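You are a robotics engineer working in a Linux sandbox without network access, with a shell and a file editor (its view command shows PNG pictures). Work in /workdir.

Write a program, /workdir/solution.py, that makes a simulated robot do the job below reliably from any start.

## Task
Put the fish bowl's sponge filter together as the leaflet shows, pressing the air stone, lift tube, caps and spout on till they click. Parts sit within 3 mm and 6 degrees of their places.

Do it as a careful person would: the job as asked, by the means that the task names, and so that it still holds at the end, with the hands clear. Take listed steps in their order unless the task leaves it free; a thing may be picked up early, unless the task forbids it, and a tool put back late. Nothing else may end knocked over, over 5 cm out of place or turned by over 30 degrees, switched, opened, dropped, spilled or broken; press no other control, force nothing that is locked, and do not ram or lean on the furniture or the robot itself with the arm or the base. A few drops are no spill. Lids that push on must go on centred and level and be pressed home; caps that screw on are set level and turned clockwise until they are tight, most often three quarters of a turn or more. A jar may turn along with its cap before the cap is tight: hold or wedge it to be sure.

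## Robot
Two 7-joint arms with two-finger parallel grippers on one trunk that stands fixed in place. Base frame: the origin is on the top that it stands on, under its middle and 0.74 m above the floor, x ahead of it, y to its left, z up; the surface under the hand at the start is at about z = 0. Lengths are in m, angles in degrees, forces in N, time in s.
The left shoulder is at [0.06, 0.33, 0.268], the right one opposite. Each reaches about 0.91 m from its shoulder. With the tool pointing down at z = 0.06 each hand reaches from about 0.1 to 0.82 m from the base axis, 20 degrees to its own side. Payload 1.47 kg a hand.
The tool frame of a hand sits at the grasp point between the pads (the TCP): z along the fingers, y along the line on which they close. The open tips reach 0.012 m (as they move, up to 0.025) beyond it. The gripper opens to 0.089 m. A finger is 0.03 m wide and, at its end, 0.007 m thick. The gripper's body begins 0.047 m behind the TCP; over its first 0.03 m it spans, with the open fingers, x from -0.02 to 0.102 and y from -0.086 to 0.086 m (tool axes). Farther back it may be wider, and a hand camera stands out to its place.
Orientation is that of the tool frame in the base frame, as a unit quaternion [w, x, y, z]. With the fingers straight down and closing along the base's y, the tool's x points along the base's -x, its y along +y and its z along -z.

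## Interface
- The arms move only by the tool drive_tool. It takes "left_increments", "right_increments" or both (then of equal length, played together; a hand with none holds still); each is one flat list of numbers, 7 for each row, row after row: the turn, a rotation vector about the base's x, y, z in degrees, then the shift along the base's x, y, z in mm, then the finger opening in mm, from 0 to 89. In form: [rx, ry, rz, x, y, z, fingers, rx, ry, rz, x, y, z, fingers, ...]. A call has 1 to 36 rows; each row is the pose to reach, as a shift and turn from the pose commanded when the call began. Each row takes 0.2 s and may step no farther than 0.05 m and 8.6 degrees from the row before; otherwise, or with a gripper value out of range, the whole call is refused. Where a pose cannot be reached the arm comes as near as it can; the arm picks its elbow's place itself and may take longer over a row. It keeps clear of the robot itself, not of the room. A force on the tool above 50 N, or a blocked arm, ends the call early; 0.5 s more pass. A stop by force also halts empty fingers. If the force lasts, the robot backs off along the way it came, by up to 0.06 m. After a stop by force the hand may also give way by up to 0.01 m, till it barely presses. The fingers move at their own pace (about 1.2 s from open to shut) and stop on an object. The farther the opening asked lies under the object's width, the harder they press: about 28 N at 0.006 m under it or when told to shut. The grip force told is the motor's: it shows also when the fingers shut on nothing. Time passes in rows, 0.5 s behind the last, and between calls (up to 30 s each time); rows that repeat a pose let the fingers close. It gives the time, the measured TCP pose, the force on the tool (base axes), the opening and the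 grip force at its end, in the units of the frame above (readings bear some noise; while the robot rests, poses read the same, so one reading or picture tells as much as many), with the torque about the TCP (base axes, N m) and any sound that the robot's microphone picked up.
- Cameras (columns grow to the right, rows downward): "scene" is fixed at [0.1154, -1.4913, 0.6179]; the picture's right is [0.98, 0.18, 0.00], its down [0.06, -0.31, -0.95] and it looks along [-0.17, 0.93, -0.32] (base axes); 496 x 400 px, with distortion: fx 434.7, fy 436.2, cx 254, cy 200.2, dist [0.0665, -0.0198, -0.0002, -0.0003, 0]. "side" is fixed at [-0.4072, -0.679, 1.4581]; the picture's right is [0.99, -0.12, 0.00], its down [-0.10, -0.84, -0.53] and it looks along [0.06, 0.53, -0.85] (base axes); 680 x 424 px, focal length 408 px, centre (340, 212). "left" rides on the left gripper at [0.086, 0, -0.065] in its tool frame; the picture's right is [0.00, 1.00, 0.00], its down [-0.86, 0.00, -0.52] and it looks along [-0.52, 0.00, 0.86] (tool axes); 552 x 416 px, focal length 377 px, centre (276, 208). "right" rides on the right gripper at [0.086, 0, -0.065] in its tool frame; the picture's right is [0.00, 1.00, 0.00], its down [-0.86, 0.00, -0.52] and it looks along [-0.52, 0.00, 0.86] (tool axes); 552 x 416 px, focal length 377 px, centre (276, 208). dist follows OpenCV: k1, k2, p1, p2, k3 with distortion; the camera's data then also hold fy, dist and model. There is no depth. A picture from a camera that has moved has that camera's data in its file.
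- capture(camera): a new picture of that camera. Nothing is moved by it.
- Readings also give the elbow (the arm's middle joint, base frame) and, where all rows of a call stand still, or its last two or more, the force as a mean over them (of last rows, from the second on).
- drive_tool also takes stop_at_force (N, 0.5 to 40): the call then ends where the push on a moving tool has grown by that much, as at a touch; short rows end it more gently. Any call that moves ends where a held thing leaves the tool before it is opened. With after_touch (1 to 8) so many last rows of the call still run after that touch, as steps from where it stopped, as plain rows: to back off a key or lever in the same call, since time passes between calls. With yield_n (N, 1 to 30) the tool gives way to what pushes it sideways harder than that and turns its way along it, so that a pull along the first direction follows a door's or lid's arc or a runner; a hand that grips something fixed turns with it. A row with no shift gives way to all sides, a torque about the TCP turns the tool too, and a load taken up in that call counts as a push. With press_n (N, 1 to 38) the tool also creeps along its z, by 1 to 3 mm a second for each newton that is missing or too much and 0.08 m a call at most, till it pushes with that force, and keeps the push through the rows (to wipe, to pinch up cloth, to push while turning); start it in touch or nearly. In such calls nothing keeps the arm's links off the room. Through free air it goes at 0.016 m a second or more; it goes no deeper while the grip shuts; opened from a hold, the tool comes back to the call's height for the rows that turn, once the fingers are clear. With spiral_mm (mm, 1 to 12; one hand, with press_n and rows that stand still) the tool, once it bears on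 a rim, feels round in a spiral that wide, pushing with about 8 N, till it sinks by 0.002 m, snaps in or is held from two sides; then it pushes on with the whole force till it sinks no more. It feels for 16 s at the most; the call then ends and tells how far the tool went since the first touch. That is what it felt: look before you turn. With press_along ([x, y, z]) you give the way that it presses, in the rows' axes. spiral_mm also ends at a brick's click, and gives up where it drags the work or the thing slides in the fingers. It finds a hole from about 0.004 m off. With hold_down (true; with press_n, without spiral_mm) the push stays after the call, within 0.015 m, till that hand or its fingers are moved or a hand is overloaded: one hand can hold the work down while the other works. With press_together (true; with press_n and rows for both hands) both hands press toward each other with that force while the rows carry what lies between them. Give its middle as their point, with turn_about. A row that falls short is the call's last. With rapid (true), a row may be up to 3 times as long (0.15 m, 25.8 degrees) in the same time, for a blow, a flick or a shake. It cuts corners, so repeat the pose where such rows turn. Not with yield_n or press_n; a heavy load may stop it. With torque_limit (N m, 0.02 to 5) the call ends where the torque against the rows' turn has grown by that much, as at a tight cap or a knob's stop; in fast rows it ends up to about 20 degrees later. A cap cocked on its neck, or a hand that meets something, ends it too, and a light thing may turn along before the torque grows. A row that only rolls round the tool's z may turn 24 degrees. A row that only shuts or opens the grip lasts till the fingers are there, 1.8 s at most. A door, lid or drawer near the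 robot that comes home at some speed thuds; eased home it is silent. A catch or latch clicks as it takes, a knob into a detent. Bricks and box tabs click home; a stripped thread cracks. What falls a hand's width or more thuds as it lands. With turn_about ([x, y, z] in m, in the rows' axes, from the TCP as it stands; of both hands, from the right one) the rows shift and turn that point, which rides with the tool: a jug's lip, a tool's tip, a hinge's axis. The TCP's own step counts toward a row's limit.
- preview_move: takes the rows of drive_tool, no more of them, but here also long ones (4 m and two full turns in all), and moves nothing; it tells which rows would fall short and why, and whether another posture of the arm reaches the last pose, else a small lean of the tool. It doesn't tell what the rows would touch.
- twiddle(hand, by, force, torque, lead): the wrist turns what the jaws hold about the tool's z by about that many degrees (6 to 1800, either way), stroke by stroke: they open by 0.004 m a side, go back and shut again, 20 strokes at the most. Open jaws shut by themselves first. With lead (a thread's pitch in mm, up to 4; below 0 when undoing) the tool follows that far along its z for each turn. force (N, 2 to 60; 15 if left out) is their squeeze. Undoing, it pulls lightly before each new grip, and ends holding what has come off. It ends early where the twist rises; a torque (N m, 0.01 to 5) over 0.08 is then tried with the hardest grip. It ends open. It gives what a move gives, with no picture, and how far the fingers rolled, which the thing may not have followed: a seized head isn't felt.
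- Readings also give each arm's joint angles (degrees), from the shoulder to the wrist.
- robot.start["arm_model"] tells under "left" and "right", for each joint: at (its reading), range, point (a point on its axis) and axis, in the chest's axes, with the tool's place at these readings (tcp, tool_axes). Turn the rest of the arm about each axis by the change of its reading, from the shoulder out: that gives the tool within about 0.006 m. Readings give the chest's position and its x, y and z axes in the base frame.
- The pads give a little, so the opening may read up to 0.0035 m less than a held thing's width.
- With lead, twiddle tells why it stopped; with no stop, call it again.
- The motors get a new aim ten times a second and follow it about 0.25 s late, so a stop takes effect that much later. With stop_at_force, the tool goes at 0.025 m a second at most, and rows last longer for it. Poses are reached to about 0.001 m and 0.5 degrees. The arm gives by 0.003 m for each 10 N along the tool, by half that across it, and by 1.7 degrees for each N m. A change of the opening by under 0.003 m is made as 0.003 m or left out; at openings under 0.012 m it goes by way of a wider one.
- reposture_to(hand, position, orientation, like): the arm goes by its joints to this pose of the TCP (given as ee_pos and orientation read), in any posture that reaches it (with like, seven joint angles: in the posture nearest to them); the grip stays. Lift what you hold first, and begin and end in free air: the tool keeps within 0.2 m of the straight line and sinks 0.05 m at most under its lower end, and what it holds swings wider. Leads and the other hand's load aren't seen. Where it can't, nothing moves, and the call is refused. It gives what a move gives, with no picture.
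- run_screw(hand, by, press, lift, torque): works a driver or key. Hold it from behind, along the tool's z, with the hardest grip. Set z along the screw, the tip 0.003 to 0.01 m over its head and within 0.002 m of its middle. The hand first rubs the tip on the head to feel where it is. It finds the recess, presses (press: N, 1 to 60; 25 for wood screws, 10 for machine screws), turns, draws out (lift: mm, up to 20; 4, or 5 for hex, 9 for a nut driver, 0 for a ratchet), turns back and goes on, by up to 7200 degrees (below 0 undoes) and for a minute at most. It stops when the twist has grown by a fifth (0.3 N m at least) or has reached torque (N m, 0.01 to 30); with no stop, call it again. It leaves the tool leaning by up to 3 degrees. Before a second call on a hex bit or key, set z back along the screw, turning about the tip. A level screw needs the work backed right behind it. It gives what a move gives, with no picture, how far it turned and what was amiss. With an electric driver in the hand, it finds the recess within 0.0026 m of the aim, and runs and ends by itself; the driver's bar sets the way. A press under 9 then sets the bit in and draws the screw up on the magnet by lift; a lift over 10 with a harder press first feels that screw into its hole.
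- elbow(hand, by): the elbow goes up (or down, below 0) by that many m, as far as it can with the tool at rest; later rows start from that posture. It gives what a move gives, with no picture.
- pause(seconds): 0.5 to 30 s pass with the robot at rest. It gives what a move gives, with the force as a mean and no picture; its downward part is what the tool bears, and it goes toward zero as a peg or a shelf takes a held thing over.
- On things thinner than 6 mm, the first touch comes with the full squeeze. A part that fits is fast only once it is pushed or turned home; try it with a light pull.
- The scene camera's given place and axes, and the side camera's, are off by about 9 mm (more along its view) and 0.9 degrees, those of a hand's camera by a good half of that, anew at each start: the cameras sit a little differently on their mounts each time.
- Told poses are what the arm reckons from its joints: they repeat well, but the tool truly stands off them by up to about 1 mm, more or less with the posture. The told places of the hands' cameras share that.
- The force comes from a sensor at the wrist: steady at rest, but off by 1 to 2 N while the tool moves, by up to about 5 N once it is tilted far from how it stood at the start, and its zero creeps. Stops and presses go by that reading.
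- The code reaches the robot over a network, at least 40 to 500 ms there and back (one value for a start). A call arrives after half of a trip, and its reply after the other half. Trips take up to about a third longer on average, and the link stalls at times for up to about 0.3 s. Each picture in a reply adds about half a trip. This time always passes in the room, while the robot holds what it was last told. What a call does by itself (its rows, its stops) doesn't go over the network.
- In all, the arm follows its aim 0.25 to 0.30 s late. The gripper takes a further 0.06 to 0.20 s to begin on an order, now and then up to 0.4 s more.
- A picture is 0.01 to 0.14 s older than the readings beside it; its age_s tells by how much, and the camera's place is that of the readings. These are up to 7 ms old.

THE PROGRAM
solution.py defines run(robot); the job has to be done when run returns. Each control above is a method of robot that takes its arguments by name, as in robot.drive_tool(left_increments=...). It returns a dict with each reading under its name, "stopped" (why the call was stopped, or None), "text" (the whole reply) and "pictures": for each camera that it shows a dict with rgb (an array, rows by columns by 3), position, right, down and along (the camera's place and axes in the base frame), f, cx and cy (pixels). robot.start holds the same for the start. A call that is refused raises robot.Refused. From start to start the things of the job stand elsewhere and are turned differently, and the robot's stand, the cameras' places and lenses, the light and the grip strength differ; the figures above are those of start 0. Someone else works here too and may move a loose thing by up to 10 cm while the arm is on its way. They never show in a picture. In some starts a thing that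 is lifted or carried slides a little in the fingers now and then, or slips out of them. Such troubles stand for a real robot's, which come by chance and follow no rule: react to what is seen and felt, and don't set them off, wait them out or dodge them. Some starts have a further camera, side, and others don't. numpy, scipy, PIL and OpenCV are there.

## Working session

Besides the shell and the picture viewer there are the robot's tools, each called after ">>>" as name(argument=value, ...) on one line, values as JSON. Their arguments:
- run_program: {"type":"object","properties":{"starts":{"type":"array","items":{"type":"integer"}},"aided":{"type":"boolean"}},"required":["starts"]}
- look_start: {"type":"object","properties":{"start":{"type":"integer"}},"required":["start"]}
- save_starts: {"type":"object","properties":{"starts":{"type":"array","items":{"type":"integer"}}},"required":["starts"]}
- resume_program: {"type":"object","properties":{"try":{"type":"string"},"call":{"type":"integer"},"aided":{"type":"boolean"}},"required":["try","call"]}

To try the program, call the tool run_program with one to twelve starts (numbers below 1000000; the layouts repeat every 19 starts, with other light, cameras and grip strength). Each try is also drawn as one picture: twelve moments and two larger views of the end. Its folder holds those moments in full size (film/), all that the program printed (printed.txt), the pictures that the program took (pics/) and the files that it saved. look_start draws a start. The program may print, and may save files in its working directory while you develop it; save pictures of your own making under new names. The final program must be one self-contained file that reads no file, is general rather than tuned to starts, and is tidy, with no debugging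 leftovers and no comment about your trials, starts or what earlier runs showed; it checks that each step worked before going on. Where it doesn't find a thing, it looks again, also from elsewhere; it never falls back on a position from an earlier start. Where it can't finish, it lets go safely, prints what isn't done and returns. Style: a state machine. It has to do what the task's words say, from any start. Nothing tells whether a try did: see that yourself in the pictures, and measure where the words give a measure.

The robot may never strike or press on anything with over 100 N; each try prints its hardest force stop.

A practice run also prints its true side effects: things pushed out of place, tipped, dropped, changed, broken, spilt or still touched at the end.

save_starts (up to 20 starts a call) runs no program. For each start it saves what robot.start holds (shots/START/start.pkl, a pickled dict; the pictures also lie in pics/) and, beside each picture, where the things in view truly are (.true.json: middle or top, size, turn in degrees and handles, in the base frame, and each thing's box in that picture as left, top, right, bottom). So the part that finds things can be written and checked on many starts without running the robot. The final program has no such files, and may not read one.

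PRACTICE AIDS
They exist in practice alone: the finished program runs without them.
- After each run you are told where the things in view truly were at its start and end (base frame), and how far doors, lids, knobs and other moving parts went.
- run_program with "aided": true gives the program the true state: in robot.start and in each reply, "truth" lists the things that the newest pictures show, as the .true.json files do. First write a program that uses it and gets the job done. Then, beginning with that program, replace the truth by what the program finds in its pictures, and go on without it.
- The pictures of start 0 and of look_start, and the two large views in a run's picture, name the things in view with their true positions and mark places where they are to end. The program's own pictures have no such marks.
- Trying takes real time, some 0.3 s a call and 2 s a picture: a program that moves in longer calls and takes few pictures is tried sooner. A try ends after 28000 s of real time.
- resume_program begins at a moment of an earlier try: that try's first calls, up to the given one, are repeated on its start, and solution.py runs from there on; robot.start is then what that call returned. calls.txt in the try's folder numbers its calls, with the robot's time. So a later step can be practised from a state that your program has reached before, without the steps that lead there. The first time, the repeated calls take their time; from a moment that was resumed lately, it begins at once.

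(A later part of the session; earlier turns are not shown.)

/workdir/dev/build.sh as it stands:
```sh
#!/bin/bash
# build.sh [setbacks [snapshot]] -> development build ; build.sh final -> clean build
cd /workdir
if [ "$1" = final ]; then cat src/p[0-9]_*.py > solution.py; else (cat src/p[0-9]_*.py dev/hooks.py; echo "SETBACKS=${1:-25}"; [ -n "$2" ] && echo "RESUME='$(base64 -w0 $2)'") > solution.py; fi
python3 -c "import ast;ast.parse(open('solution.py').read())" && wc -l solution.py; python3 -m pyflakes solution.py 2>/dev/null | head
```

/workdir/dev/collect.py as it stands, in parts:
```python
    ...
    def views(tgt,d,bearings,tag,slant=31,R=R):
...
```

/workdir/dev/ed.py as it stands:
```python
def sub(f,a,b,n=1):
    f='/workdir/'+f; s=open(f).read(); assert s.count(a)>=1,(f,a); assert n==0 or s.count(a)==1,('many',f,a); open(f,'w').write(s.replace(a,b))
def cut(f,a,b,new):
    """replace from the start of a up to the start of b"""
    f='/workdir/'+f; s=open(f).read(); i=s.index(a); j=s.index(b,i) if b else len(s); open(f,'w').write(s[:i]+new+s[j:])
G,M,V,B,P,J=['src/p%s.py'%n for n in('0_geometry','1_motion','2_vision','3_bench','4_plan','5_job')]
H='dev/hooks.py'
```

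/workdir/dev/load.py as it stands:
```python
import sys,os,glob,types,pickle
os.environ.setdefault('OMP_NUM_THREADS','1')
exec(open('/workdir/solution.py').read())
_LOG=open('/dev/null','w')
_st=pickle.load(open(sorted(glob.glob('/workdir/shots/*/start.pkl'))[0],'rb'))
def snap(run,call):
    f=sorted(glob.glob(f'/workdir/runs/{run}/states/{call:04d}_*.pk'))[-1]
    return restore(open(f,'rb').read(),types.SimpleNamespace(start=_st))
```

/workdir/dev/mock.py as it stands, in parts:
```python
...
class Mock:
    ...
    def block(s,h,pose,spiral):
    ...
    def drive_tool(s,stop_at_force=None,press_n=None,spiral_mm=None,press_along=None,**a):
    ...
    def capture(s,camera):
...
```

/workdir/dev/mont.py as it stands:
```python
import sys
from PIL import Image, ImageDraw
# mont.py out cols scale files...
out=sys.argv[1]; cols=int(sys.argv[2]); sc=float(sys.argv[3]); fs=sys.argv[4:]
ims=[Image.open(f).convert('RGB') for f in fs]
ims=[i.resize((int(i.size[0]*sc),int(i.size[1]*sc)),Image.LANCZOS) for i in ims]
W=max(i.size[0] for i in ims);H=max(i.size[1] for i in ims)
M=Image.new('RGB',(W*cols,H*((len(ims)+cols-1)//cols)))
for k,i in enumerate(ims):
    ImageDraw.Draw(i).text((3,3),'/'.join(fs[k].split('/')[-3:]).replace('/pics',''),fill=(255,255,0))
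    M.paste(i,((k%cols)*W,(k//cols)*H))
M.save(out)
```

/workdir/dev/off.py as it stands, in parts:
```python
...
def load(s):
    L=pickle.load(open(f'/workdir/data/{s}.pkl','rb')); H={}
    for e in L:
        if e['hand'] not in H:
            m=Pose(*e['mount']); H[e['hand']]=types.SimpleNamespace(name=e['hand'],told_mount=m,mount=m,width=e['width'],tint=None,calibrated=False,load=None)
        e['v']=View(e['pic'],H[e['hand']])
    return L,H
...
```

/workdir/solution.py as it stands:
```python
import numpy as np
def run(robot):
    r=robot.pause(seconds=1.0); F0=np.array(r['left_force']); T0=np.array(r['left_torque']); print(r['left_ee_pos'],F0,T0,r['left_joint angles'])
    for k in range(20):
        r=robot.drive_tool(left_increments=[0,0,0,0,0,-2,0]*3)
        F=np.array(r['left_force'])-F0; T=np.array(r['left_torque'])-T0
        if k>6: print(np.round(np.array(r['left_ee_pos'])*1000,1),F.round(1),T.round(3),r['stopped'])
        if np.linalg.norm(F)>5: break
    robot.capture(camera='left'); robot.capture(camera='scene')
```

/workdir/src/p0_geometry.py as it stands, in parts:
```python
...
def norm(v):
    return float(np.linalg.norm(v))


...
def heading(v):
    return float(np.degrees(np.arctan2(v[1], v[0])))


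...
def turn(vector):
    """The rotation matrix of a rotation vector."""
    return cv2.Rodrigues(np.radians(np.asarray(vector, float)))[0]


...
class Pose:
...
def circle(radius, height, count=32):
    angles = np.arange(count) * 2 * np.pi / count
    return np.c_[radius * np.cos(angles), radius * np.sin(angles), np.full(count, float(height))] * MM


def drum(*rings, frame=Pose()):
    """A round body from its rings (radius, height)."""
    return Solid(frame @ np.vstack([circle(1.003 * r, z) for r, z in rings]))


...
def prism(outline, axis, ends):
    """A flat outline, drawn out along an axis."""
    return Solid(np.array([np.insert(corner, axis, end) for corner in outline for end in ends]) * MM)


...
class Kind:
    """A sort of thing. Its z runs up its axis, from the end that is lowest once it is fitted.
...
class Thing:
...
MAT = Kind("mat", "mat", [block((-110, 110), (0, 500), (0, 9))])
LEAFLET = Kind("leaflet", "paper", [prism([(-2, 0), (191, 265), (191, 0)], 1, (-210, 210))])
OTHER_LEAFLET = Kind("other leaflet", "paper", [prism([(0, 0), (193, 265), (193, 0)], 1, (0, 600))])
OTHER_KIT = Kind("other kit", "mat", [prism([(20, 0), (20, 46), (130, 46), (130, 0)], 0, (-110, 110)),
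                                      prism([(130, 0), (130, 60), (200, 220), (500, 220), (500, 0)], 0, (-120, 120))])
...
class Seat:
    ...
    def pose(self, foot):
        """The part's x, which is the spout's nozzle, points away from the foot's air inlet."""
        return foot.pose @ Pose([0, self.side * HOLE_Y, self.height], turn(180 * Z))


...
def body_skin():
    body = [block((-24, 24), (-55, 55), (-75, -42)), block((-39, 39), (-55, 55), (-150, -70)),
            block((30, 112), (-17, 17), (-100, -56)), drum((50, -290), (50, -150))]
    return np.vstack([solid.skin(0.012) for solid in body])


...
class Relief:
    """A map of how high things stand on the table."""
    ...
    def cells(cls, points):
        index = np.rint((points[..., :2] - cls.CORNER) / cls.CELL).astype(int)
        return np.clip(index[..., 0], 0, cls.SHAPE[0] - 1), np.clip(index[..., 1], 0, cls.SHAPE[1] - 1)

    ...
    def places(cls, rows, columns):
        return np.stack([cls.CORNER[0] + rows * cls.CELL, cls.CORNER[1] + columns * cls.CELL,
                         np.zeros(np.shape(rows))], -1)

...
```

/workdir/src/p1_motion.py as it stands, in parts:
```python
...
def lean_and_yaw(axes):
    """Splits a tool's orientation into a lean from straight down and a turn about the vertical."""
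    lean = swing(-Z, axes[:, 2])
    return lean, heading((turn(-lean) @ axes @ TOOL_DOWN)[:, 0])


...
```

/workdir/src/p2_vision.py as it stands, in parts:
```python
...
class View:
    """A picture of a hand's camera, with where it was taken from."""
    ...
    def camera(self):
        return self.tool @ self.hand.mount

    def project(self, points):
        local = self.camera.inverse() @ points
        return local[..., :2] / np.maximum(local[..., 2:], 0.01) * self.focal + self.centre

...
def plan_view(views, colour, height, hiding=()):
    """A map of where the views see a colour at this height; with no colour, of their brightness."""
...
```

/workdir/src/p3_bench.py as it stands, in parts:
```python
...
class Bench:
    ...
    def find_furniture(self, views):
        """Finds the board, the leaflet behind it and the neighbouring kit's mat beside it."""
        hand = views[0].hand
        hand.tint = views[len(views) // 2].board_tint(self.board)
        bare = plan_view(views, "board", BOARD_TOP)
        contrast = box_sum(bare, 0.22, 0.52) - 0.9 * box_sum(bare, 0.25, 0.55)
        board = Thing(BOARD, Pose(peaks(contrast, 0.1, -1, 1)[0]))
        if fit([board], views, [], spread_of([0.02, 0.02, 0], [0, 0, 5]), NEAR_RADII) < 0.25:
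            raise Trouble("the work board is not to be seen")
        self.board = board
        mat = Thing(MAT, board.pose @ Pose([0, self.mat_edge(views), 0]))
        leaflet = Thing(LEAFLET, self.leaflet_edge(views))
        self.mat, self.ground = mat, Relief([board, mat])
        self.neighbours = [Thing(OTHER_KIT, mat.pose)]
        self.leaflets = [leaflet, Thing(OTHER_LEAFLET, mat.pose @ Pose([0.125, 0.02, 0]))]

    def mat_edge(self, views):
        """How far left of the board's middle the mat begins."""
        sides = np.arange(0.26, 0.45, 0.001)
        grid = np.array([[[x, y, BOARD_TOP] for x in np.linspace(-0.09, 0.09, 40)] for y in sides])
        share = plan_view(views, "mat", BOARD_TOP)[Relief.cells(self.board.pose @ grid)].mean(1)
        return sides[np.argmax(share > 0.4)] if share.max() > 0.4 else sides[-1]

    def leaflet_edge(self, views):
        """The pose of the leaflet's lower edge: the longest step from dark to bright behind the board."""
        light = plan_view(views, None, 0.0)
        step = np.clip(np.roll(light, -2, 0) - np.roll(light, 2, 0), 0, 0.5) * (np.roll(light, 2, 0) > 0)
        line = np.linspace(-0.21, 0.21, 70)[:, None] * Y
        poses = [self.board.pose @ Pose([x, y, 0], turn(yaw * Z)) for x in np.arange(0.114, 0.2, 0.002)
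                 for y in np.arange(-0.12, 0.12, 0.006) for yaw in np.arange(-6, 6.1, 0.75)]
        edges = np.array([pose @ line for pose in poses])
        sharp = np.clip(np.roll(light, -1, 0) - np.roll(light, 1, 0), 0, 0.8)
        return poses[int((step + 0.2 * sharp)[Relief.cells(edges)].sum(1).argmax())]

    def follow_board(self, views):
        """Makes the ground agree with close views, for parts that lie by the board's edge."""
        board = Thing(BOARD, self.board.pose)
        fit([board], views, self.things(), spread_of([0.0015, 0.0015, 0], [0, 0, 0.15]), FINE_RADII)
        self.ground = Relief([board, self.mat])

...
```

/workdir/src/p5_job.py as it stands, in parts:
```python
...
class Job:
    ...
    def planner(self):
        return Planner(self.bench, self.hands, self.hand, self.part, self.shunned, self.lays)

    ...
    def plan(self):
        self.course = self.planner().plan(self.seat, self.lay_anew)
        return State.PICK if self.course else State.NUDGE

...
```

View /tmp/m.png

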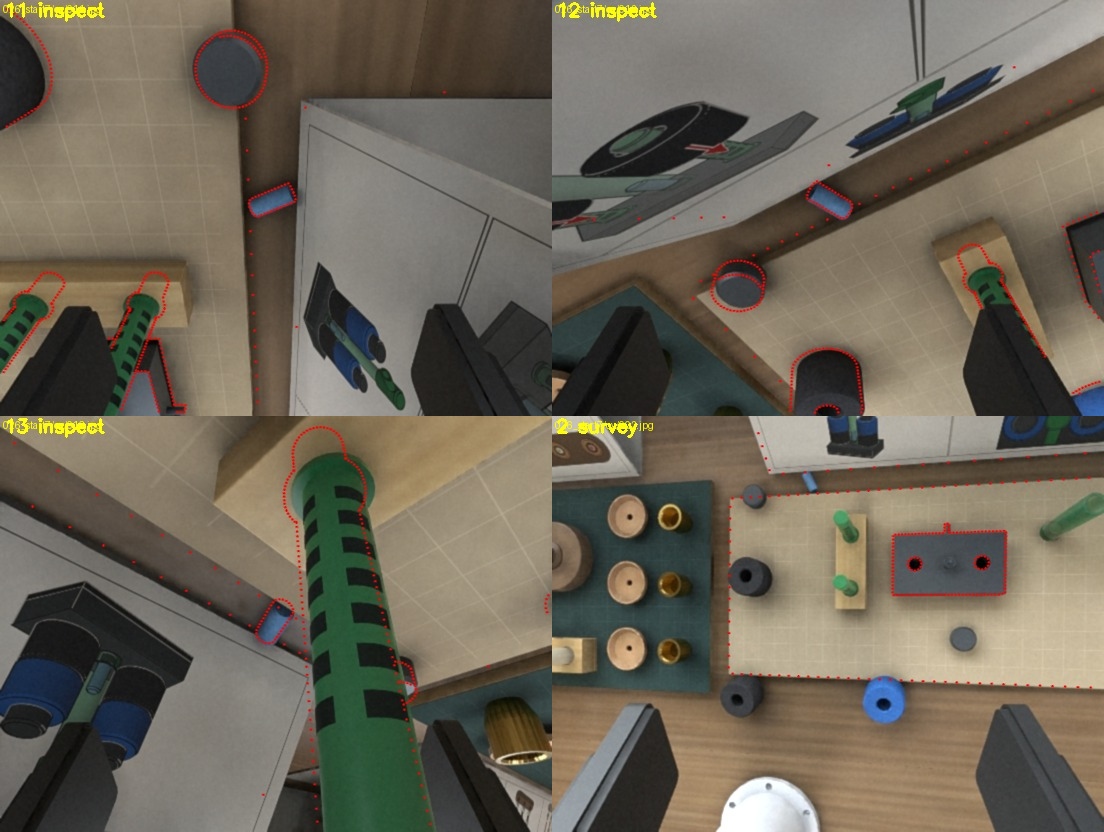

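```bash
cd /workdir && python3 - <<'E'
exec(open('dev/ed.py').read())
sub(G,'''    body = [block((-24, 24), (-55, 55), (-75, -42)), block((-39, 39), (-55, 55), (-150, -70)),
            block((30, 112), (-17, 17), (-100, -56)), drum((50, -290), (50, -150))]''',
'''    body = [block((-24, 24), (-55, 55), (-75, -42)), block((-39, 39), (-55, 55), (-150, -70)),
            block((30, 112), (-17, 17), (-100, -56)), block((-66, -39), (-17, 17), (-112, -69)),
            drum((50, -290), (50, -150))]''')
sub(G,'[prism([(-2, 0), (191, 265), (191, 0)], 1, (-210, 210))]','[prism([(0, 0), (193, 265), (193, 0)], 1, (-210, 210))]')
E
dev/build.sh; export OMP_NUM_THREADS=1; python3 dev/p1.py 7 2>&1 | tail -20; cat > /tmp/s7.py <<'E'
exec(open('/workdir/dev/load.py').read())
for call in (59,80,98,117):
    job=snap('026_start7',call); b=job.bench
    b.leaflets[0]=Thing(LEAFLET,b.leaflets[0].pose)
    print(call,job.state,(job.part.middle/MM).round(1),heading(job.part.pose.axis),'leaflet edge',(b.leaflets[0].pose@[0,.283-b.leaflets[0].pose.p[1],0]/MM).round(1), [round(float(Relief.places(r,0)[0])*1000) for r in np.flatnonzero(np.diff(b.ground.heights[:,591])!=0)])
    job.shunned=[]; t=time.time(); p=job.planner().plan(job.seat)
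    if p:
        g=p.grasp; print('  ',p.hand.name,p.cost,g.cost,g.width,g.opening,(g.tool.p/MM).round(1),lean_and_yaw(g.tool.R),(g.held.middle/MM).round(1),time.time()-t)
E
python3 /tmp/s7.py; ls runs/026_start7/states | head -20
```

```text
2420 solution.py
start 7
  air stone      [0.48 0.28] t 90 r rest[ 0.41 -0.08]90 cost 13.8 g2.2 w10+14 lean 10/10 yaw 1/-60 fall 0 9.2s
  air stone      [ 0.42 -0.09] t 90 r SEAT cost 4.5 g1.4 w10+14 lean 55/35 yaw -60/0 fall 0 0.3s
  lift tube      [0.41 0.02] t  0 r SEAT cost 0.0 g0.0 w18+14 lean 0/0 yaw 0/-180 fall 0 0.1s
  strainer tube  [0.35 0.23] t  0 r SEAT cost 0.4 g0.0 w14+14 lean 0/0 yaw 0/-90 fall 0 0.8s
  strainer tube  [0.41 0.23] t  0 r SEAT cost 0.7 g0.0 w14+14 lean 0/0 yaw 0/105 fall 0 1.2s
  coarse sponge  [0.37 0.35] t  0 r SEAT cost 1.0 g0.0 w45+14 lean 20/20 yaw 30/-90 fall 0 1.9s
  coarse sponge  [0.23 0.36] t 12 r SEAT cost 0.8 g0.0 w45+14 lean 9/20 yaw 150/105 fall 0 0.9s
  fine sponge    [0.23 0.19] t 13 r SEAT cost 0.3 g0.0 w45+14 lean 3/10 yaw 177/-90 fall 0 0.2s
  fine sponge    [ 0.37 -0.13] t  0 r SEAT cost 0.3 g0.0 w45+14 lean 0/0 yaw 150/-105 fall 0 0.5s
  cap            [0.3  0.11] t  0 r SEAT cost 0.8 g0.5 w27+14 lean 0/0 yaw -15/-105 fall 0 0.4s
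  cap            [0.47 0.35] t  0 l SEAT cost 1.8 g0.1 w27+14 lean 0/0 yaw 105/-105 fall 0 1.8s
  spout          [ 0.22 -0.1 ] t 90 l rest[ 0.28 -0.09]90 cost 10.3 g0.0 w28+14 lean 1/2 yaw -92/90 fall 0 14.1s
  spout          [ 0.29 -0.09] t 90 l rest[ 0.29 -0.09]0 cost 6.1 g1.4 w43+14 lean 51/40 yaw 6/90 fall 0 13.9s
  spout          [ 0.29 -0.09] t  0 l SEAT cost 0.9 g0.0 w26+14 lean 0/0 yaw 180/0 fall 0 0.2s
59 nudge [483.3 282.5   5. ] -154.8369687973389 leaflet edge [501.2 283.   -0. ] [248, 468]
   right 15.156465959482848 2.4000000000000004 0.01 0.024 [483.3 282.5  28.2] (array([ 0.02845427, -9.99995952,  0.        ]), 0.16303120266110055) [ 4.   0.  22.8] 8.845714330673218
80 nudge [484. 283.   5.] 25.38468828706625 leaflet edge [501.2 283.   -0. ] [248, 468]
   right 15.183052427710374 2.4000000000000004 0.01 0.024 [483.9 283.   28.2] (array([ 0.06714027, -9.99977461,  0.        ]), 0.3846882870662479) [ 4.   0.  22.8] 8.717546463012695
98 nudge [484.1 283.1   5. ] 25.406982370452464 leaflet edge [501.2 283.   -0. ] [250, 470]
117 nudge [483.7 282.9   5. ] 25.643320304283897 leaflet edge [501.2 283.   -0. ] [248, 468]
   right 15.136667245030395 2.4000000000000004 0.01 0.024 [483.7 282.9  28.2] (array([ 0.11227822, -9.99936966,  0.        ]), 0.6433203042838912) [ 4.  -0.  22.8] 9.205235242843628
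0000_survey.pk
0015_calibrate.pk
0043_inspect.pk
0043_sort_out.pk
0059_nudge.pk
0065_inspect.pk
0080_nudge.pk
0085_inspect.pk
0098_nudge.pk
0103_inspect.pk
0117_nudge.pk
0126_inspect.pk
0132_recover.pk
0132_survey.pk
0143_search.pk
0143_sort_out.pk
0155_inspect.pk
0165_nudge.pk
0174_inspect.pk
0191_nudge.pk
```

```bash
cd /workdir; for r in 024 025; do echo == $r; grep -v '^ *$' runs/${r}_start7/log.txt | awk '/^PLAN/{p=1} p' | head -42 | cut -c1-190; done; cat runs/027_start7/printed.txt | head -40; cat runs/028_start7/printed.txt | head -40
```

```text
== 024
PLAN  [t 99 call 59 pic 15 left] air stone
NUDGE  [t 99 call 59 pic 15 left] air stone
      #65 n15 d[-0.2, 0.6, -40.1] {'stop_at_force': 3.0} p [483.3, 311.8, 29.4] F [-0.3, 0.3, -0.3] w0.0 g22.7   stopped in row 13 (left hand): FORCE tool got
INSPECT  [t 135 call 67 pic 15 left] air stone
    locate air stone [483.0, 282.7, 7.0] tilt 89 worth 0.86
    fit air stone 1 v [17, 18] sup 0.97 d [0.3, -0.1, -0.2] r [0.1, -0.0, 0.3]
    hollow -0.09
    hollow -0.08
    fit air stone 1 v [17, 18] sup 0.97 d [0.7, 0.3, 0.1] r [0.3, -0.2, 0.0]
    fit board 1 v [15, 16, 17, 18] sup 0.82 d [-2.3, -1.7, -0.0] r [-0.0, 0.0, -0.0]
    truth [([485.0, 283.0, 5.0], 91, -65.0)]
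PLAN  [t 160 call 82 pic 19 left] air stone
    plan right rest[0.3, 0.06]90 cost 15.1 g2.4 w10+14 lean 10/10 yaw 1/-120 fall 0 held [4.0, 0.0, 22.8] cpu 12.4
PICK  [t 160 call 82 pic 19 left] air stone
    fit air stone 1 v [19] sup 0.89 d [2.1, 1.1, 0.0] r [-0.0, 0.0, 0.0]
      overlap air stone 0.89
      #91 n21 d[0.1, 0.3, -46.9] {'stop_at_force': 3.0} p [485.2, 284.8, 36.6] F [1.2, -0.2, -0.1] w24.5 g0.1   stopped in row 11 (right hand): FORCE tool got
  TROUBLE the fingers met something on their way round the air stone
RECOVER  [t 196 call 92 pic 20 right] air stone
SURVEY  [t 196 call 92 pic 20 right] air stone
SORT_OUT  [t 208 call 102 pic 23 right] air stone
    fit foot 1 v [20, 21, 22] sup 1.00 d [2.3, -0.2, -0.5] r [0.0, -0.0, 0.2]
    loose [('strain', [0.36, 0.23]), ('lift t', [0.42, 0.02]), ('strain', [0.42, 0.23]), ('coarse', [0.37, 0.35]), ('coarse', [0.23, 0.36]), ('fine s', [0.37, -0.13]), ('fine s', [0.23, 0.19
CHOOSE  [t 208 call 102 pic 23 right] air stone
INSPECT  [t 208 call 102 pic 23 right] air stone
    locate air stone [483.4, 282.8, 6.4] tilt 91 worth 0.89
    fit air stone 1 v [25, 26] sup 0.89 d [-0.2, -0.1, 0.0] r [-0.2, 0.5, -0.2]
    hollow -0.11
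    hollow -0.11
    fit air stone 1 v [25, 26] sup 0.88 d [0.8, 0.3, 0.1] r [-0.1, 0.1, 0.1]
    fit board 1 v [23, 24, 25, 26] sup 0.51 d [-1.0, -1.6, -0.0] r [-0.0, 0.0, -0.1]
    truth [([485.0, 283.0, 5.0], 91, -65.0)]
PLAN  [t 240 call 117 pic 27 left] air stone
NUDGE  [t 240 call 117 pic 27 left] air stone
      #121 n15 d[0.3, 0.4, -40.1] {'stop_at_force': 3.0} p [484.3, 310.3, 29.0] F [-0.2, 0.2, -0.8] w0.0 g22.6   stopped in row 14 (left hand): FORCE tool got
INSPECT  [t 268 call 123 pic 27 left] air stone
    locate air stone [483.4, 282.7, 6.8] tilt 91 worth 0.85
    fit air stone 1 v [29, 30] sup 0.89 d [-0.3, -0.1, -0.5] r [-0.5, 0.7, 0.4]
    hollow 0.08
    hollow 0.02
    fit board 1 v [27, 28, 29, 30] sup 0.69 d [-1.6, -1.9, -0.0] r [-0.0, 0.0, 0.0]
    truth [([485.0, 283.0, 5.0], 91, -65.0)]
== 025
[0.4919, 0.2743, 0.0723] [-0.1  0.7 -0.3] [-0.08  0.01  0.02] [33.9, 20.2, -22.8, 119.1, -4.0, 58.8, -165.9]
[491.8 274.5  57.1] [ 0.1 -0.3  0. ] [0.04 0.   0.  ] None
[491.8 274.5  55. ] [-0.2 -0.1 -0.2] [ 0.01 -0.03  0.  ] None
[491.8 274.6  53.2] [-0.1 -0.1 -0.1] [0.01 0.   0.  ] None
[491.6 274.2  51.1] [-0.7 -0.3  0.8] [ 0.   -0.09 -0.02] None
[491.9 274.2  49.3] [-1.6  0.1  1.9] [-0.05 -0.26 -0.03] None
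[491.7 274.1  47.6] [-1.7  0.1  2.4] [-0.06 -0.27 -0.03] None
[492.1 273.7  45.5] [-1.6 -0.1  3.3] [-0.1  -0.32 -0.05] None
[491.8 274.1  43.5] [-1.5  0.2  2.3] [-0.09 -0.26 -0.02] None
[491.9 274.1  41.6] [-1.7  0.5  2.5] [-0.11 -0.28 -0.01] None
[492.  273.9  39.7] [-1.8 -0.5  3.1] [-0.07 -0.35 -0.09] None
[492.3 273.7  37.4] [-2.   0.1  3.3] [-0.12 -0.36 -0.05] None
[492.5 273.9  36.5] [-1.5 -0.2  2.3] [-0.04 -0.26 -0.05] None
[492.5 273.7  34.2] [-2.1 -0.5  4. ] [-0.08 -0.39 -0.09] None
[0.4836, 0.3103, 0.0655] [-0.3  0.1 -0.4] [-0.01 -0.04  0.  ] [20.5, 8.0, -17.7, 138.1, 4.6, 34.3, 89.3]
[483.8 311.1  49.6] [0.2 0.4 0. ] [-0.07  0.02  0.01] None
[483.8 311.3  47.7] [0.1 0.  0. ] [-0.01  0.02  0.  ] None
[483.5 311.2  45.5] [0.  0.4 0.1] [-0.07 -0.01 -0.01] None
[483.5 311.3  43.5] [0.3 0.4 0. ] [-0.07  0.05  0.  ] None
[483.4 311.3  41.6] [0.2 0.1 0.1] [-0.03  0.03  0.  ] None
[483.4 311.2  39.4] [ 0.1  0.2 -0.1] [-0.03  0.01  0.01] None
[483.4 311.1  37.3] [0.2 0.4 0. ] [-0.07  0.03  0.  ] None
[483.3 311.1  35.4] [0.  0.4 0.4] [-0.08  0.    0.01] None
[483.5 311.2  33.3] [-0.1  0.1 -0.1] [-0.04 -0.01  0.  ] None
[483.5 311.2  31.2] [0.3 0.2 0.1] [-0.06  0.04  0.  ] None
[483.4 311.2  29.3] [-0.5  0.3  0.4] [-0.04 -0.03  0.01] None
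[483.4 310.3  27.3] [-0.6  0.2  0.4] [-0.04 -0.01  0.  ] None
[483.5 310.3  25.4] [-0.4  0.3  0.4] [-0.04 -0.01  0.  ] Nonegrep: runs/025_start7/log.txt: No such file or directory
```

```bash
cd /workdir && sed -n '84,94p' runs/024_start7/calls.txt | cut -c1-200; cat > solution.py <<'E'
import numpy as np
def run(robot):
    o=robot.start; print(o['right_ee_pos'],o['right_orientation'])
    p=np.array(o['right_ee_pos']); goal=np.array([0.4852,0.2848,0.052])
    d=(goal-p)*1000
    o=robot.drive_tool(right_increments=[v for s in (.3,.6,1,1,1) for v in [0,0,0,*(s*d),24]])
    f0=np.array(o['right_force']); t0=np.array(o['right_torque']); print(f0,t0)
    for k in range(14):
        p=np.array(o['right_ee_pos']); d=(goal-p)*1000; d[2]=-2
        o=robot.drive_tool(right_increments=[v for s in (1,1,1) for v in [0,0,0,*(s*d),24]])
        f=np.array(o['right_force'])-f0
        print((np.array(o['right_ee_pos'])*1000).round(1),f.round(1),(np.array(o['right_torque'])-t0).round(3),o['stopped'])
        if np.linalg.norm(f)>9: break
    robot.capture(camera='right'); robot.capture(camera='scene'); robot.capture(camera='left')
E
```

```text
84 178.2 s drive_tool
85 180.3 s drive_tool
86 180.4 s preview_move
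87 185.7 s drive_tool
88 189.7 s drive_tool
89 189.8 s capture
90 190.9 s drive_tool
91 193.8 s drive_tool
92 195.8 s drive_tool
93 196.0 s preview_move
94 200.9 s drive_tool
```

>>> resume_program(try="024_start7", call=90, aided=true)

```text
start 7: the program ran to its end; ended at 210 s after 18 calls; force stops 0; side effects: none; picture: runs/029_start7/film.png
truly, at the start (base frame, m): strainer tube middle [0.415, 0.23, 0.055], turned -90.0 degrees; coarse filter sponge middle [0.227, 0.361, 0.02], turned 95.0 degrees; fine filter sponge middle [0.369, -0.131, 0.025], turned -118.0 degrees; strainer tube middle [0.355, 0.23, 0.055], turned -90.0 degrees; coarse filter sponge middle [0.369, 0.35, 0.025], turned 95.0 degrees; fine filter sponge middle [0.231, 0.191, 0.02], turned 26.0 degrees; air stone middle [0.485, 0.283, 0.005], turned -65.0 degrees; lift tube middle [0.415, 0.02, 0.058], turned -90.0 degrees; filter spout middle [0.219, -0.093, 0.011], turned -92.0 degrees; strainer cap middle [0.3, 0.107, 0.016], turned 86.0 degrees; strainer cap middle [0.468, 0.35, 0.016], turned -158.0 degrees; candle cup middle [0.44, 0.445, 0.026], turned -90.0 degrees; candle cup middle [0.36, 0.445, 0.026], turned -90.0 degrees; filter foot middle [0.386, 0.125, 0.028], turned -90.0 degrees; drip dish middle [0.45, 0.52, 0.016], turned -90.0 degrees; drip dish middle [0.365, 0.52, 0.016], turned -90.0 degrees
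truly, at the end (base frame, m): strainer tube middle [0.415, 0.23, 0.055], turned -90.0 degrees; coarse filter sponge middle [0.227, 0.361, 0.02], turned 95.0 degrees; fine filter sponge middle [0.369, -0.131, 0.025], turned -118.0 degrees; strainer tube middle [0.355, 0.23, 0.055], turned -90.0 degrees; coarse filter sponge middle [0.369, 0.35, 0.025], turned 95.0 degrees; fine filter sponge middle [0.231, 0.191, 0.02], turned 26.0 degrees; air stone middle [0.485, 0.283, 0.005], turned -65.0 degrees; lift tube middle [0.415, 0.02, 0.058], turned -90.0 degrees; filter spout middle [0.219, -0.093, 0.011], turned -92.0 degrees; strainer cap middle [0.3, 0.107, 0.016], turned 86.0 degrees; strainer cap middle [0.468, 0.35, 0.016], turned -158.0 degrees; candle cup middle [0.44, 0.445, 0.026], turned -90.0 degrees; filter foot middle [0.386, 0.125, 0.028], turned -90.0 degrees; filter leaflet middle [0.599, 0.124, 0.133], turned -91.0 degrees; beige work board middle [0.36, 0.125, 0.014], turned -90.0 degrees; candle cup middle [0.36, 0.445, 0.026], turned -90.0 degrees
[0.4859, 0.2835, 0.0712] [0.087, -0.008, 0.996, 0.0]
[ 1.   0.2 -0.3] [-0.04  0.14  0.  ]
[485.1 284.9  50.4] [ 0.1 -0.1  0.2] [ 0.02  0.02 -0.01] None
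[485.1 284.8  47.8] [ 0.2 -0.1  0.2] [ 0.02  0.04 -0.01] None
[485.3 285.2  45.7] [ 0.2 -0.2  0.1] [0.03 0.03 0.  ] None
[485.3 284.9  44.2] [ 0.3 -0.2  0.2] [0.03 0.04 0.  ] None
[485.1 285.   42.4] [ 0.1 -0.4 -0.1] [0.05 0.   0.  ] None
[485.6 283.9  40.4] [ 0.5 -0.1  0.2] [0.02 0.09 0.  ] None
[485.2 285.6  38.2] [ 0.2 -0.2 -0.1] [0.04 0.02 0.  ] None
[485.3 284.6  36.7] [-0.8  0.   1.1] [0.06 0.04 0.  ] None
[484.4 284.9  35.6] [-1.3 -0.4  2.1] [ 0.    0.07 -0.03] None
[485.  285.2  34.9] [-2.2  0.1  4.5] [-0.04 -0.01 -0.03] None
[484.7 285.3  34.4] [-2.8 -0.4  4.8] [-0.02 -0.05 -0.04] None
[486.  284.3  29.5] [-1.8 -0.3  3.8] [-0.02  0.05 -0.03] None
[485.7 284.7  28.7] [-2.  -0.8  4.3] [ 0.01  0.02 -0.03] None
[485.3 284.9  27.7] [-0.1  0.4  5.1] [ 0.03  0.13 -0.03] None
```

```bash
cd /workdir && dev/build.sh && ls runs/026_start7 runs/026_start7/pics | head -30; cat dev/sup.py | head -30; python3 - <<'E'
import json,glob
seen=set()
for f in sorted(glob.glob('/workdir/shots/*/pics/*.true.json')):
    d=json.load(open(f))
    for t in (d if isinstance(d,list) else d.get('things',d)):
        if 'leaflet' in t['name'] and (f.split('/')[3],t['name']) not in seen:
            seen.add((f.split('/')[3],t['name'])); 
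            if 'filter' in t['name']: print(f.split('/')[3],{k:v for k,v in t.items() if k!='box'})
E
```

```text
2420 solution.py
runs/026_start7:
calls.txt
film
film.png
last.pkl
log.txt
ov
pics
printed.txt
solution.py
states
views.pk

runs/026_start7/pics:
000_left.json
000_left.png
000_right.json
000_right.png
000_scene.json
000_scene.png
000_side.json
000_side.png
007_right.json
007_right.png
014_right.json
014_right.png
017_right.json
017_right.png
021_right.json
021_right.png
import re,glob,sys,collections,numpy as np
D=collections.defaultdict(list)
for f in sorted(glob.glob(f'/workdir/runs/{sys.argv[1]}/log.txt')):
    st=None; best={}
    for l in open(f):
        if re.match('[A-Z_]+  \[',l): st=l.split()[0]
        m=re.match(r'    fit (.*?) (\d+) v (\[.*?\]) sup ([\d.]+)',l)
        if m and st in('ALIGN','SET_DOWN','CHECK','PICK'):
            k=(st,m[1],m[3]); best[k]=max(best.get(k,0),float(m[4]))
    for (st,kind,v),s in best.items(): D[st,kind].append(s)
for k in sorted(D): a=np.sort(D[k]); print(k,len(a),'low',a[:6].tolist(),'med',np.median(a))
0 {'name': 'filter leaflet', 'centre': [0.549, 0.078, 0.133], 'size': [0.42, 0.193, 0.265], 'yaw': -88.0, 'tilt': 0, 'foot_top_z': [0.0, 0.265]}
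10 {'name': 'filter leaflet', 'centre': [0.547, 0.018, 0.133], 'size': [0.42, 0.193, 0.265], 'yaw': -87.0, 'tilt': 0, 'foot_top_z': [0.0, 0.265]}
11 {'name': 'filter leaflet', 'centre': [0.539, 0.052, 0.133], 'size': [0.42, 0.193, 0.265], 'yaw': -90.0, 'tilt': 0, 'foot_top_z': [0.0, 0.265]}
12 {'name': 'filter leaflet', 'centre': [0.59, -0.011, 0.133], 'size': [0.42, 0.193, 0.265], 'yaw': -88.0, 'tilt': 0, 'foot_top_z': [0.0, 0.265]}
13 {'name': 'filter leaflet', 'centre': [0.536, 0.106, 0.133], 'size': [0.42, 0.193, 0.265], 'yaw': -89.0, 'tilt': 0, 'foot_top_z': [0.0, 0.265]}
15 {'name': 'filter leaflet', 'centre': [0.495, -0.075, 0.133], 'size': [0.42, 0.193, 0.265], 'yaw': -90.0, 'tilt': 0, 'foot_top_z': [0.0, 0.265]}
16 {'name': 'filter leaflet', 'centre': [0.49, 0.015, 0.133], 'size': [0.42, 0.193, 0.265], 'yaw': -91.0, 'tilt': 0, 'foot_top_z': [0.0, 0.265]}
17 {'name': 'filter leaflet', 'centre': [0.597, 0.137, 0.133], 'size': [0.42, 0.193, 0.265], 'yaw': -93.0, 'tilt': 0, 'foot_top_z': [0.0, 0.265]}
18 {'name': 'filter leaflet', 'centre': [0.601, -0.046, 0.133], 'size': [0.42, 0.193, 0.265], 'yaw': -89.0, 'tilt': 0, 'foot_top_z': [0.0, 0.265]}
2 {'name': 'filter leaflet', 'centre': [0.495, 0.071, 0.133], 'size': [0.42, 0.193, 0.265], 'yaw': -90.0, 'tilt': 0, 'foot_top_z': [0.0, 0.265]}
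3 {'name': 'filter leaflet', 'centre': [0.5, -0.072, 0.133], 'size': [0.42, 0.193, 0.265], 'yaw': -88.0, 'tilt': 0, 'foot_top_z': [0.0, 0.265]}
4 {'name': 'filter leaflet', 'centre': [0.5, 0.131, 0.133], 'size': [0.42, 0.193, 0.265], 'yaw': -88.0, 'tilt': 0, 'foot_top_z': [0.0, 0.265]}
5 {'name': 'filter leaflet', 'centre': [0.552, 0.01, 0.133], 'size': [0.42, 0.193, 0.265], 'yaw': -91.0, 'tilt': 0, 'foot_top_z': [0.0, 0.265]}
6 {'name': 'filter leaflet', 'centre': [0.604, 0.048, 0.133], 'size': [0.42, 0.193, 0.265], 'yaw': -87.0, 'tilt': 0, 'foot_top_z': [0.0, 0.265]}
8 {'name': 'filter leaflet', 'centre': [0.603, 0.022, 0.133], 'size': [0.42, 0.193, 0.265], 'yaw': -88.0, 'tilt': 0, 'foot_top_z': [0.0, 0.265]}
9 {'name': 'filter leaflet', 'centre': [0.544, 0.063, 0.133], 'size': [0.42, 0.193, 0.265], 'yaw': -93.0, 'tilt': 0, 'foot_top_z': [0.0, 0.265]}
```

```bash
cd /workdir && cat > /tmp/l7.py <<'E'
exec(open('/workdir/dev/load.py').read())
import json
from PIL import Image
def views_of(run,job):
    metas=[]; f=open(f'/workdir/runs/{run}/views.pk','rb')
    while True:
        try: metas.append(pickle.load(f))
        except EOFError: break
    files=sorted(x for x in glob.glob(f'/workdir/runs/{run}/pics/*.png') if not os.path.basename(x).startswith('000'))
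    return metas,files
def view(run,job,n):
    metas,files=views_of(run,job); m=metas[n]; h=[h for h in job.hands if h.name==m['hand']][0]
    d=json.load(open(files[n][:-4]+'.json')); d['rgb']=np.asarray(Image.open(files[n]).convert('RGB'))
    h.rig.readings[h.name+'_gripper_width']=m['width']; load,h.load=h.load,None; v=View(d,h); h.load=load; v.number=n; return v
if __name__=='__main__':
    job=snap('026_start7',59)
    for n in (11,12,13,14):
        v=view('026_start7',job,n); im=np.clip(v.image*v.hand.tint*1.2,0,255).astype(np.uint8)[...,::-1].copy(); im=cv2.resize(im,None,fx=2,fy=2)
        for (x,z),c in (((.499,0),(0,0,255)),((.499,.008),(0,255,0))):
            for y in np.arange(.1,.335,.005):
                p=v.project(np.array([x,y,z]))*2+.5; cv2.circle(im,(int(p[0]),int(p[1])),1,c,-1)
        for sl,c in((.728,(255,0,0)),(.51,(0,255,255)),(.36,(255,0,255))):
            for z in np.arange(0,.2,.005):
                p=v.project(np.array([.499+sl*z,.333,z]))*2+.5; cv2.circle(im,(int(p[0]),int(p[1])),1,c,-1)
        cv2.imwrite(f'/tmp/l{n}.png',im); print(n,(v.camera.p/MM).round())
E
cp /tmp/l7.py dev/views.py; OMP_NUM_THREADS=1 python3 /tmp/l7.py && python3 dev/mont.py /tmp/m.png 2 0.8 /tmp/l11.png /tmp/l12.png /tmp/l13.png /tmp/l14.png
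```

```text
11 [485. 379. 175.]
12 [570. 234. 174.]
13 [385. 183. 104.]
14 [553. 334. 152.]
```

View /tmp/m.png

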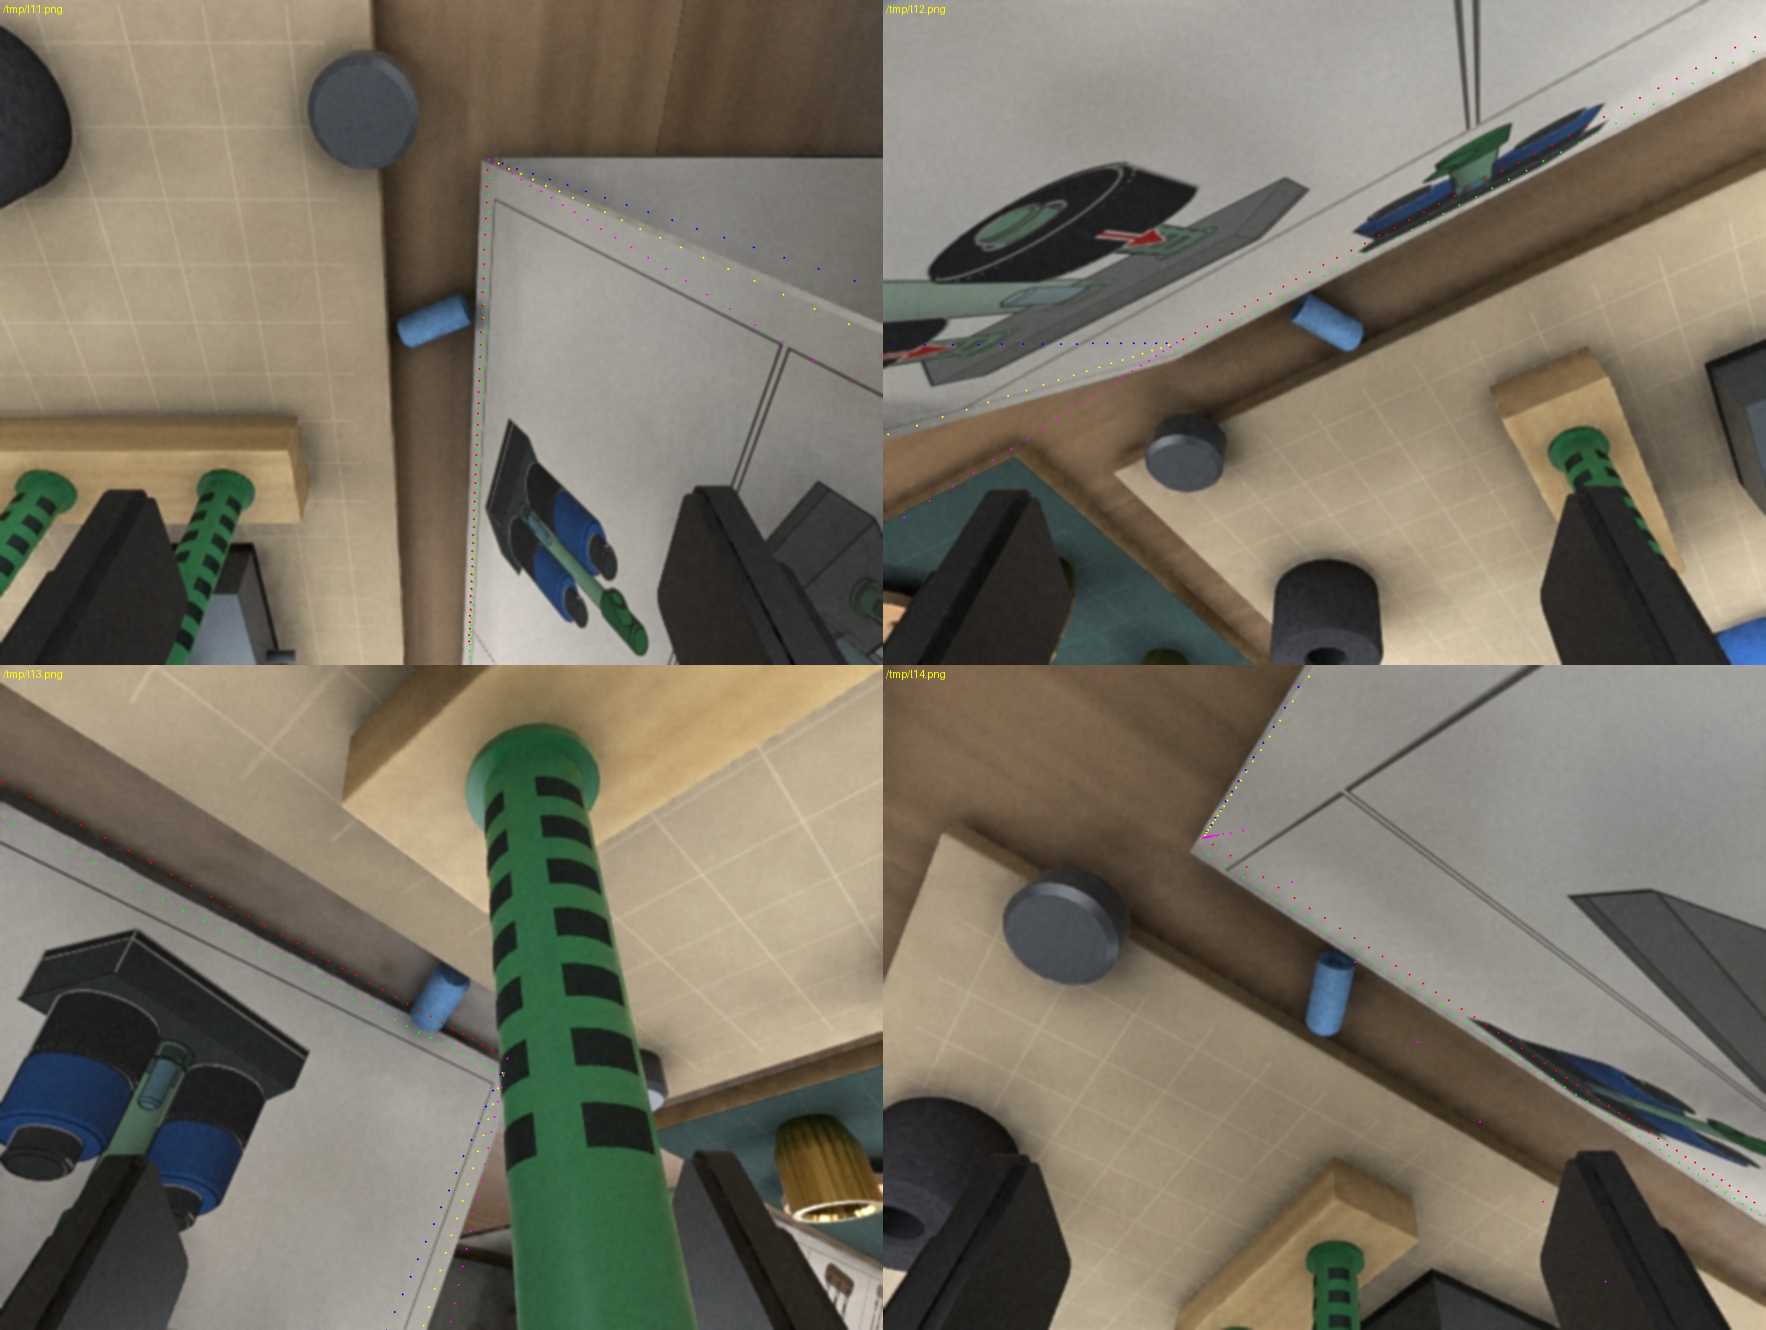

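```bash
cd /workdir && python3 - <<'E'
exec(open('dev/ed.py').read())
cut(G,'LEAFLET = Kind("leaflet"','OTHER_KIT =','''LEAFLET_BASE = 0.007
LEAFLET_SIDE = [(0, 0), (0, 8), (148, 265), (193, 265), (193, 0)]
LEAFLET = Kind("leaflet", "paper", [prism(LEAFLET_SIDE, 1, (-210, 210))])
OTHER_LEAFLET = Kind("other leaflet", "paper", [prism(LEAFLET_SIDE, 1, (0, 600))])
''')
cut(B,'        leaflet = Thing(LEAFLET, self.leaflet_edge(views))','    def mat_edge','''        self.mat, self.ground = mat, Relief([board, mat])
        self.neighbours = [Thing(OTHER_KIT, mat.pose)]
        self.find_leaflet(views)

''')
cut(B,'    def leaflet_edge','    def follow_board','''    def find_leaflet(self, views):
        """Finds the leaflet by its lower edge: the longest step from dark to bright behind the board."""
        light = plan_view(views, None, LEAFLET_BASE)
        step = np.clip(np.roll(light, -2, 0) - np.roll(light, 2, 0), 0, 0.5) * (np.roll(light, 2, 0) > 0)
        line = np.linspace(-0.21, 0.21, 70)[:, None] * Y
        poses = [self.board.pose @ Pose([x, y, 0], turn(yaw * Z)) for x in np.arange(0.114, 0.2, 0.002)
                 for y in np.arange(-0.12, 0.12, 0.006) for yaw in np.arange(-10.5, 10.6, 0.75)]
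        edges = np.array([pose @ line for pose in poses])
        sharp = np.clip(np.roll(light, -1, 0) - np.roll(light, 1, 0), 0, 0.8)
        pose = poses[int((step + 0.2 * sharp)[Relief.cells(edges)].sum(1).argmax())]
        self.leaflets = [Thing(LEAFLET, pose), Thing(OTHER_LEAFLET, self.mat.pose @ Pose([0.125, 0.02, 0]))]

''')
E
dev/build.sh; cat dev/v2.py | head -50; cat > /tmp/l2.py <<'E'
__name__='x'; exec(open('/workdir/dev/views.py').read())
import json
for run in sorted(glob.glob('/workdir/runs/02[46]_*')):
    run=os.path.basename(run); s=run.split('start')[1]
    fs=sorted(glob.glob(f'/workdir/runs/{run}/states/*_inspect.pk'))
    if not fs: continue
    try: job=snap(run,int(os.path.basename(fs[0])[:4]))
    except Exception as e: print(run,e); continue
    vs=[view(run,job,n) for n in range(3)]; t=time.time(); job.bench.find_leaflet(vs); p=job.bench.leaflets[0].pose
    tr=[t for f in glob.glob(f'/workdir/shots/{s}/pics/*.true.json') for t in json.load(open(f)) if t['name']=='filter leaflet']
    print(run,((p@[.0965,0,0])/MM).round(1),round(heading(p.R[:,0])-90,1),tr and (tr[0]['centre'],tr[0]['yaw']),round(time.time()-t,1))
E
OMP_NUM_THREADS=1 python3 /tmp/l2.py
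```

```text
2422 solution.py
exec(open('/workdir/dev/off.py').read())
NAMES={'air stone':STONE,'lift tube':LIFT,'strainer tube':STRAINER,'coarse filter sponge':COARSE,'fine filter sponge':FINE,'strainer cap':CAP,'filter spout':SPOUT}
ALL=[STONE,LIFT,STRAINER,STRAINER,COARSE,COARSE,FINE,FINE,CAP,CAP,SPOUT]
def tmid(t): return (t.corners@t.pose.R).max(0)/2@t.pose.R.T+(t.corners@t.pose.R).min(0)/2@t.pose.R.T
def bench_for(L,H,log=print):
    sh=[types.SimpleNamespace(chain=types.SimpleNamespace(shoulder=np.array([.06,y,.268]))) for y in(.33,-.33)]
    b=Bench(sh); V=[e['v'] for e in L if e['tag']=='survey']; T=L[0]['all']; t0=time.time()
    b.find_furniture(V); b.find_foot(V); ft=np.array([t for t in T if t['name']=='filter foot'][0]['centre'])-[.006,0,.019]
    out=[]
    for n,h in H.items():
        F=[e['v'] for e in L if e['tag']=='foot' and e['hand']==n]
        if h.tint is None: h.tint=F[-1].board_tint(b.board)
        f=resting(FOOT,turn(heading(b.foot.pose.R[:,0])*Z),b.foot.middle,b.ground)
        sup=fit([f],F,[],spread_of([.02,.02,0],[0,0,5]),(45,45,32,22,14,14,9,5,3,2,2),calibrate=True); h.calibrated=True
        d=h.told_mount.inverse()@h.mount; out.append(f'{n[0]} {sup:.2f} e{((f.pose.p-ft)[:2]/MM).round(1)} d{(d.p/MM).round()}')
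        if n=='right': b.foot=f
    b.find_furniture(V)
    lf=[t for e in L for t in e['truth'] if t['name']=='filter leaflet']; p=b.leaflets[0].pose
    if 0: log('board',((b.board.pose.p-ft+[.02,0,.009])[:2]/MM).round(),'mat %.3f'%(b.floor[1].pose.p[1]-ft[1]),'leaf',((p@[.0965,0,0]-lf[0]['centre'])[:2]/MM).round() if lf else '',round(heading(p.R[:,0])-(lf[0]['yaw']+90 if lf else 0),1),*out)
    log(*out,end=' '); return b,V,T
if __name__=='__main__':
  for s in map(int,sys.argv[1:]) if sys.argv[1:] else STARTS:
    L,H=load(s); t0=time.time(); print(s,end=' '); b,V,T=bench_for(L,H); b.find_loose(V,ALL); o=[]
    for th in b.loose:
        c=[t for t in T if NAMES.get(t['name']) is th.kind]; t=min(c,key=lambda t:norm(t['centre']-tmid(th))) if c else None
        e=norm(t['centre']-tmid(th))/MM if t else 99; tl=angle(th.pose.axis,Z)
        if e>6 or th.worth<.55: o.append('%s w%.2f e%.0f t%.0f/%s'%(th.kind.name,th.worth,e,tl,t and t['tilt']))
    print(len(b.loose),'%.0fs'%(time.time()-t0),o)Traceback (most recent call last):
  File "/tmp/l2.py", line 10, in <module>
    tr=[t for f in glob.glob(f'/workdir/shots/{s}/pics/*.true.json') for t in json.load(open(f)) if t['name']=='filter leaflet']
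                                                                                                    ~^^^^^^^^
TypeError: string indices must be integers, not 'str'
```

```bash
cd /workdir && sed -i "s/for t in json.load(open(f)) if/for t in json.load(open(f))['things'] if/" /tmp/l2.py && OMP_NUM_THREADS=1 python3 /tmp/l2.py
```

```text
024_start11 [539.2  54.   -0. ] -90.8 ([0.539, 0.052, 0.133], -90.0) 1.0
024_start14 [ 599.6 -142.    -0. ] -90.0 [] 0.8
024_start16 [492.   13.8  -0. ] -90.8 ([0.49, 0.015, 0.133], -91.0) 0.8
024_start17 [596.5 139.6   0. ] -93.0 ([0.597, 0.137, 0.133], -93.0) 0.9
024_start18 [601.1 -46.3  -0. ] -88.5 ([0.601, -0.046, 0.133], -89.0) 0.8
024_start2 [494.6  68.3  -0. ] -90.0 ([0.495, 0.071, 0.133], -90.0) 0.8
024_start6 [603.   54.5  -0. ] -87.7 ([0.604, 0.048, 0.133], -87.0) 0.9
024_start7 [595.6 126.4  -0. ] -90.0 [] 0.8
024_start8 [602.6  23.9  -0. ] -88.5 ([0.603, 0.022, 0.133], -88.0) 0.8
026_start0 [549.7  75.2  -0. ] -87.9 ([0.549, 0.078, 0.133], -88.0) 0.9
026_start1 [599.4   7.3  -0. ] -89.2 [] 0.8
026_start10 [546.7  17.7  -0. ] -86.9 ([0.547, 0.018, 0.133], -87.0) 0.8
026_start12 [590.7 -14.9  -0. ] -87.6 ([0.59, -0.011, 0.133], -88.0) 0.9
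026_start13 [536.1 107.6  -0. ] -89.2 ([0.536, 0.106, 0.133], -89.0) 0.9
026_start15 [495.5 -76.1  -0. ] -90.1 ([0.495, -0.075, 0.133], -90.0) 0.9
026_start3 [499.  -70.3  -0. ] -88.4 ([0.5, -0.072, 0.133], -88.0) 1.0
026_start4 [500.3 132.7  -0. ] -87.6 ([0.5, 0.131, 0.133], -88.0) 0.8
026_start5 [550.5   6.4  -0. ] -90.8 ([0.552, 0.01, 0.133], -91.0) 0.8
026_start6 [602.8  54.4  -0. ] -87.8 ([0.604, 0.048, 0.133], -87.0) 0.9
026_start7 [595.6 126.4  -0. ] -90.0 [] 0.9
026_start9 [542.6  58.6  -0. ] -92.9 ([0.544, 0.063, 0.133], -93.0) 0.9
```

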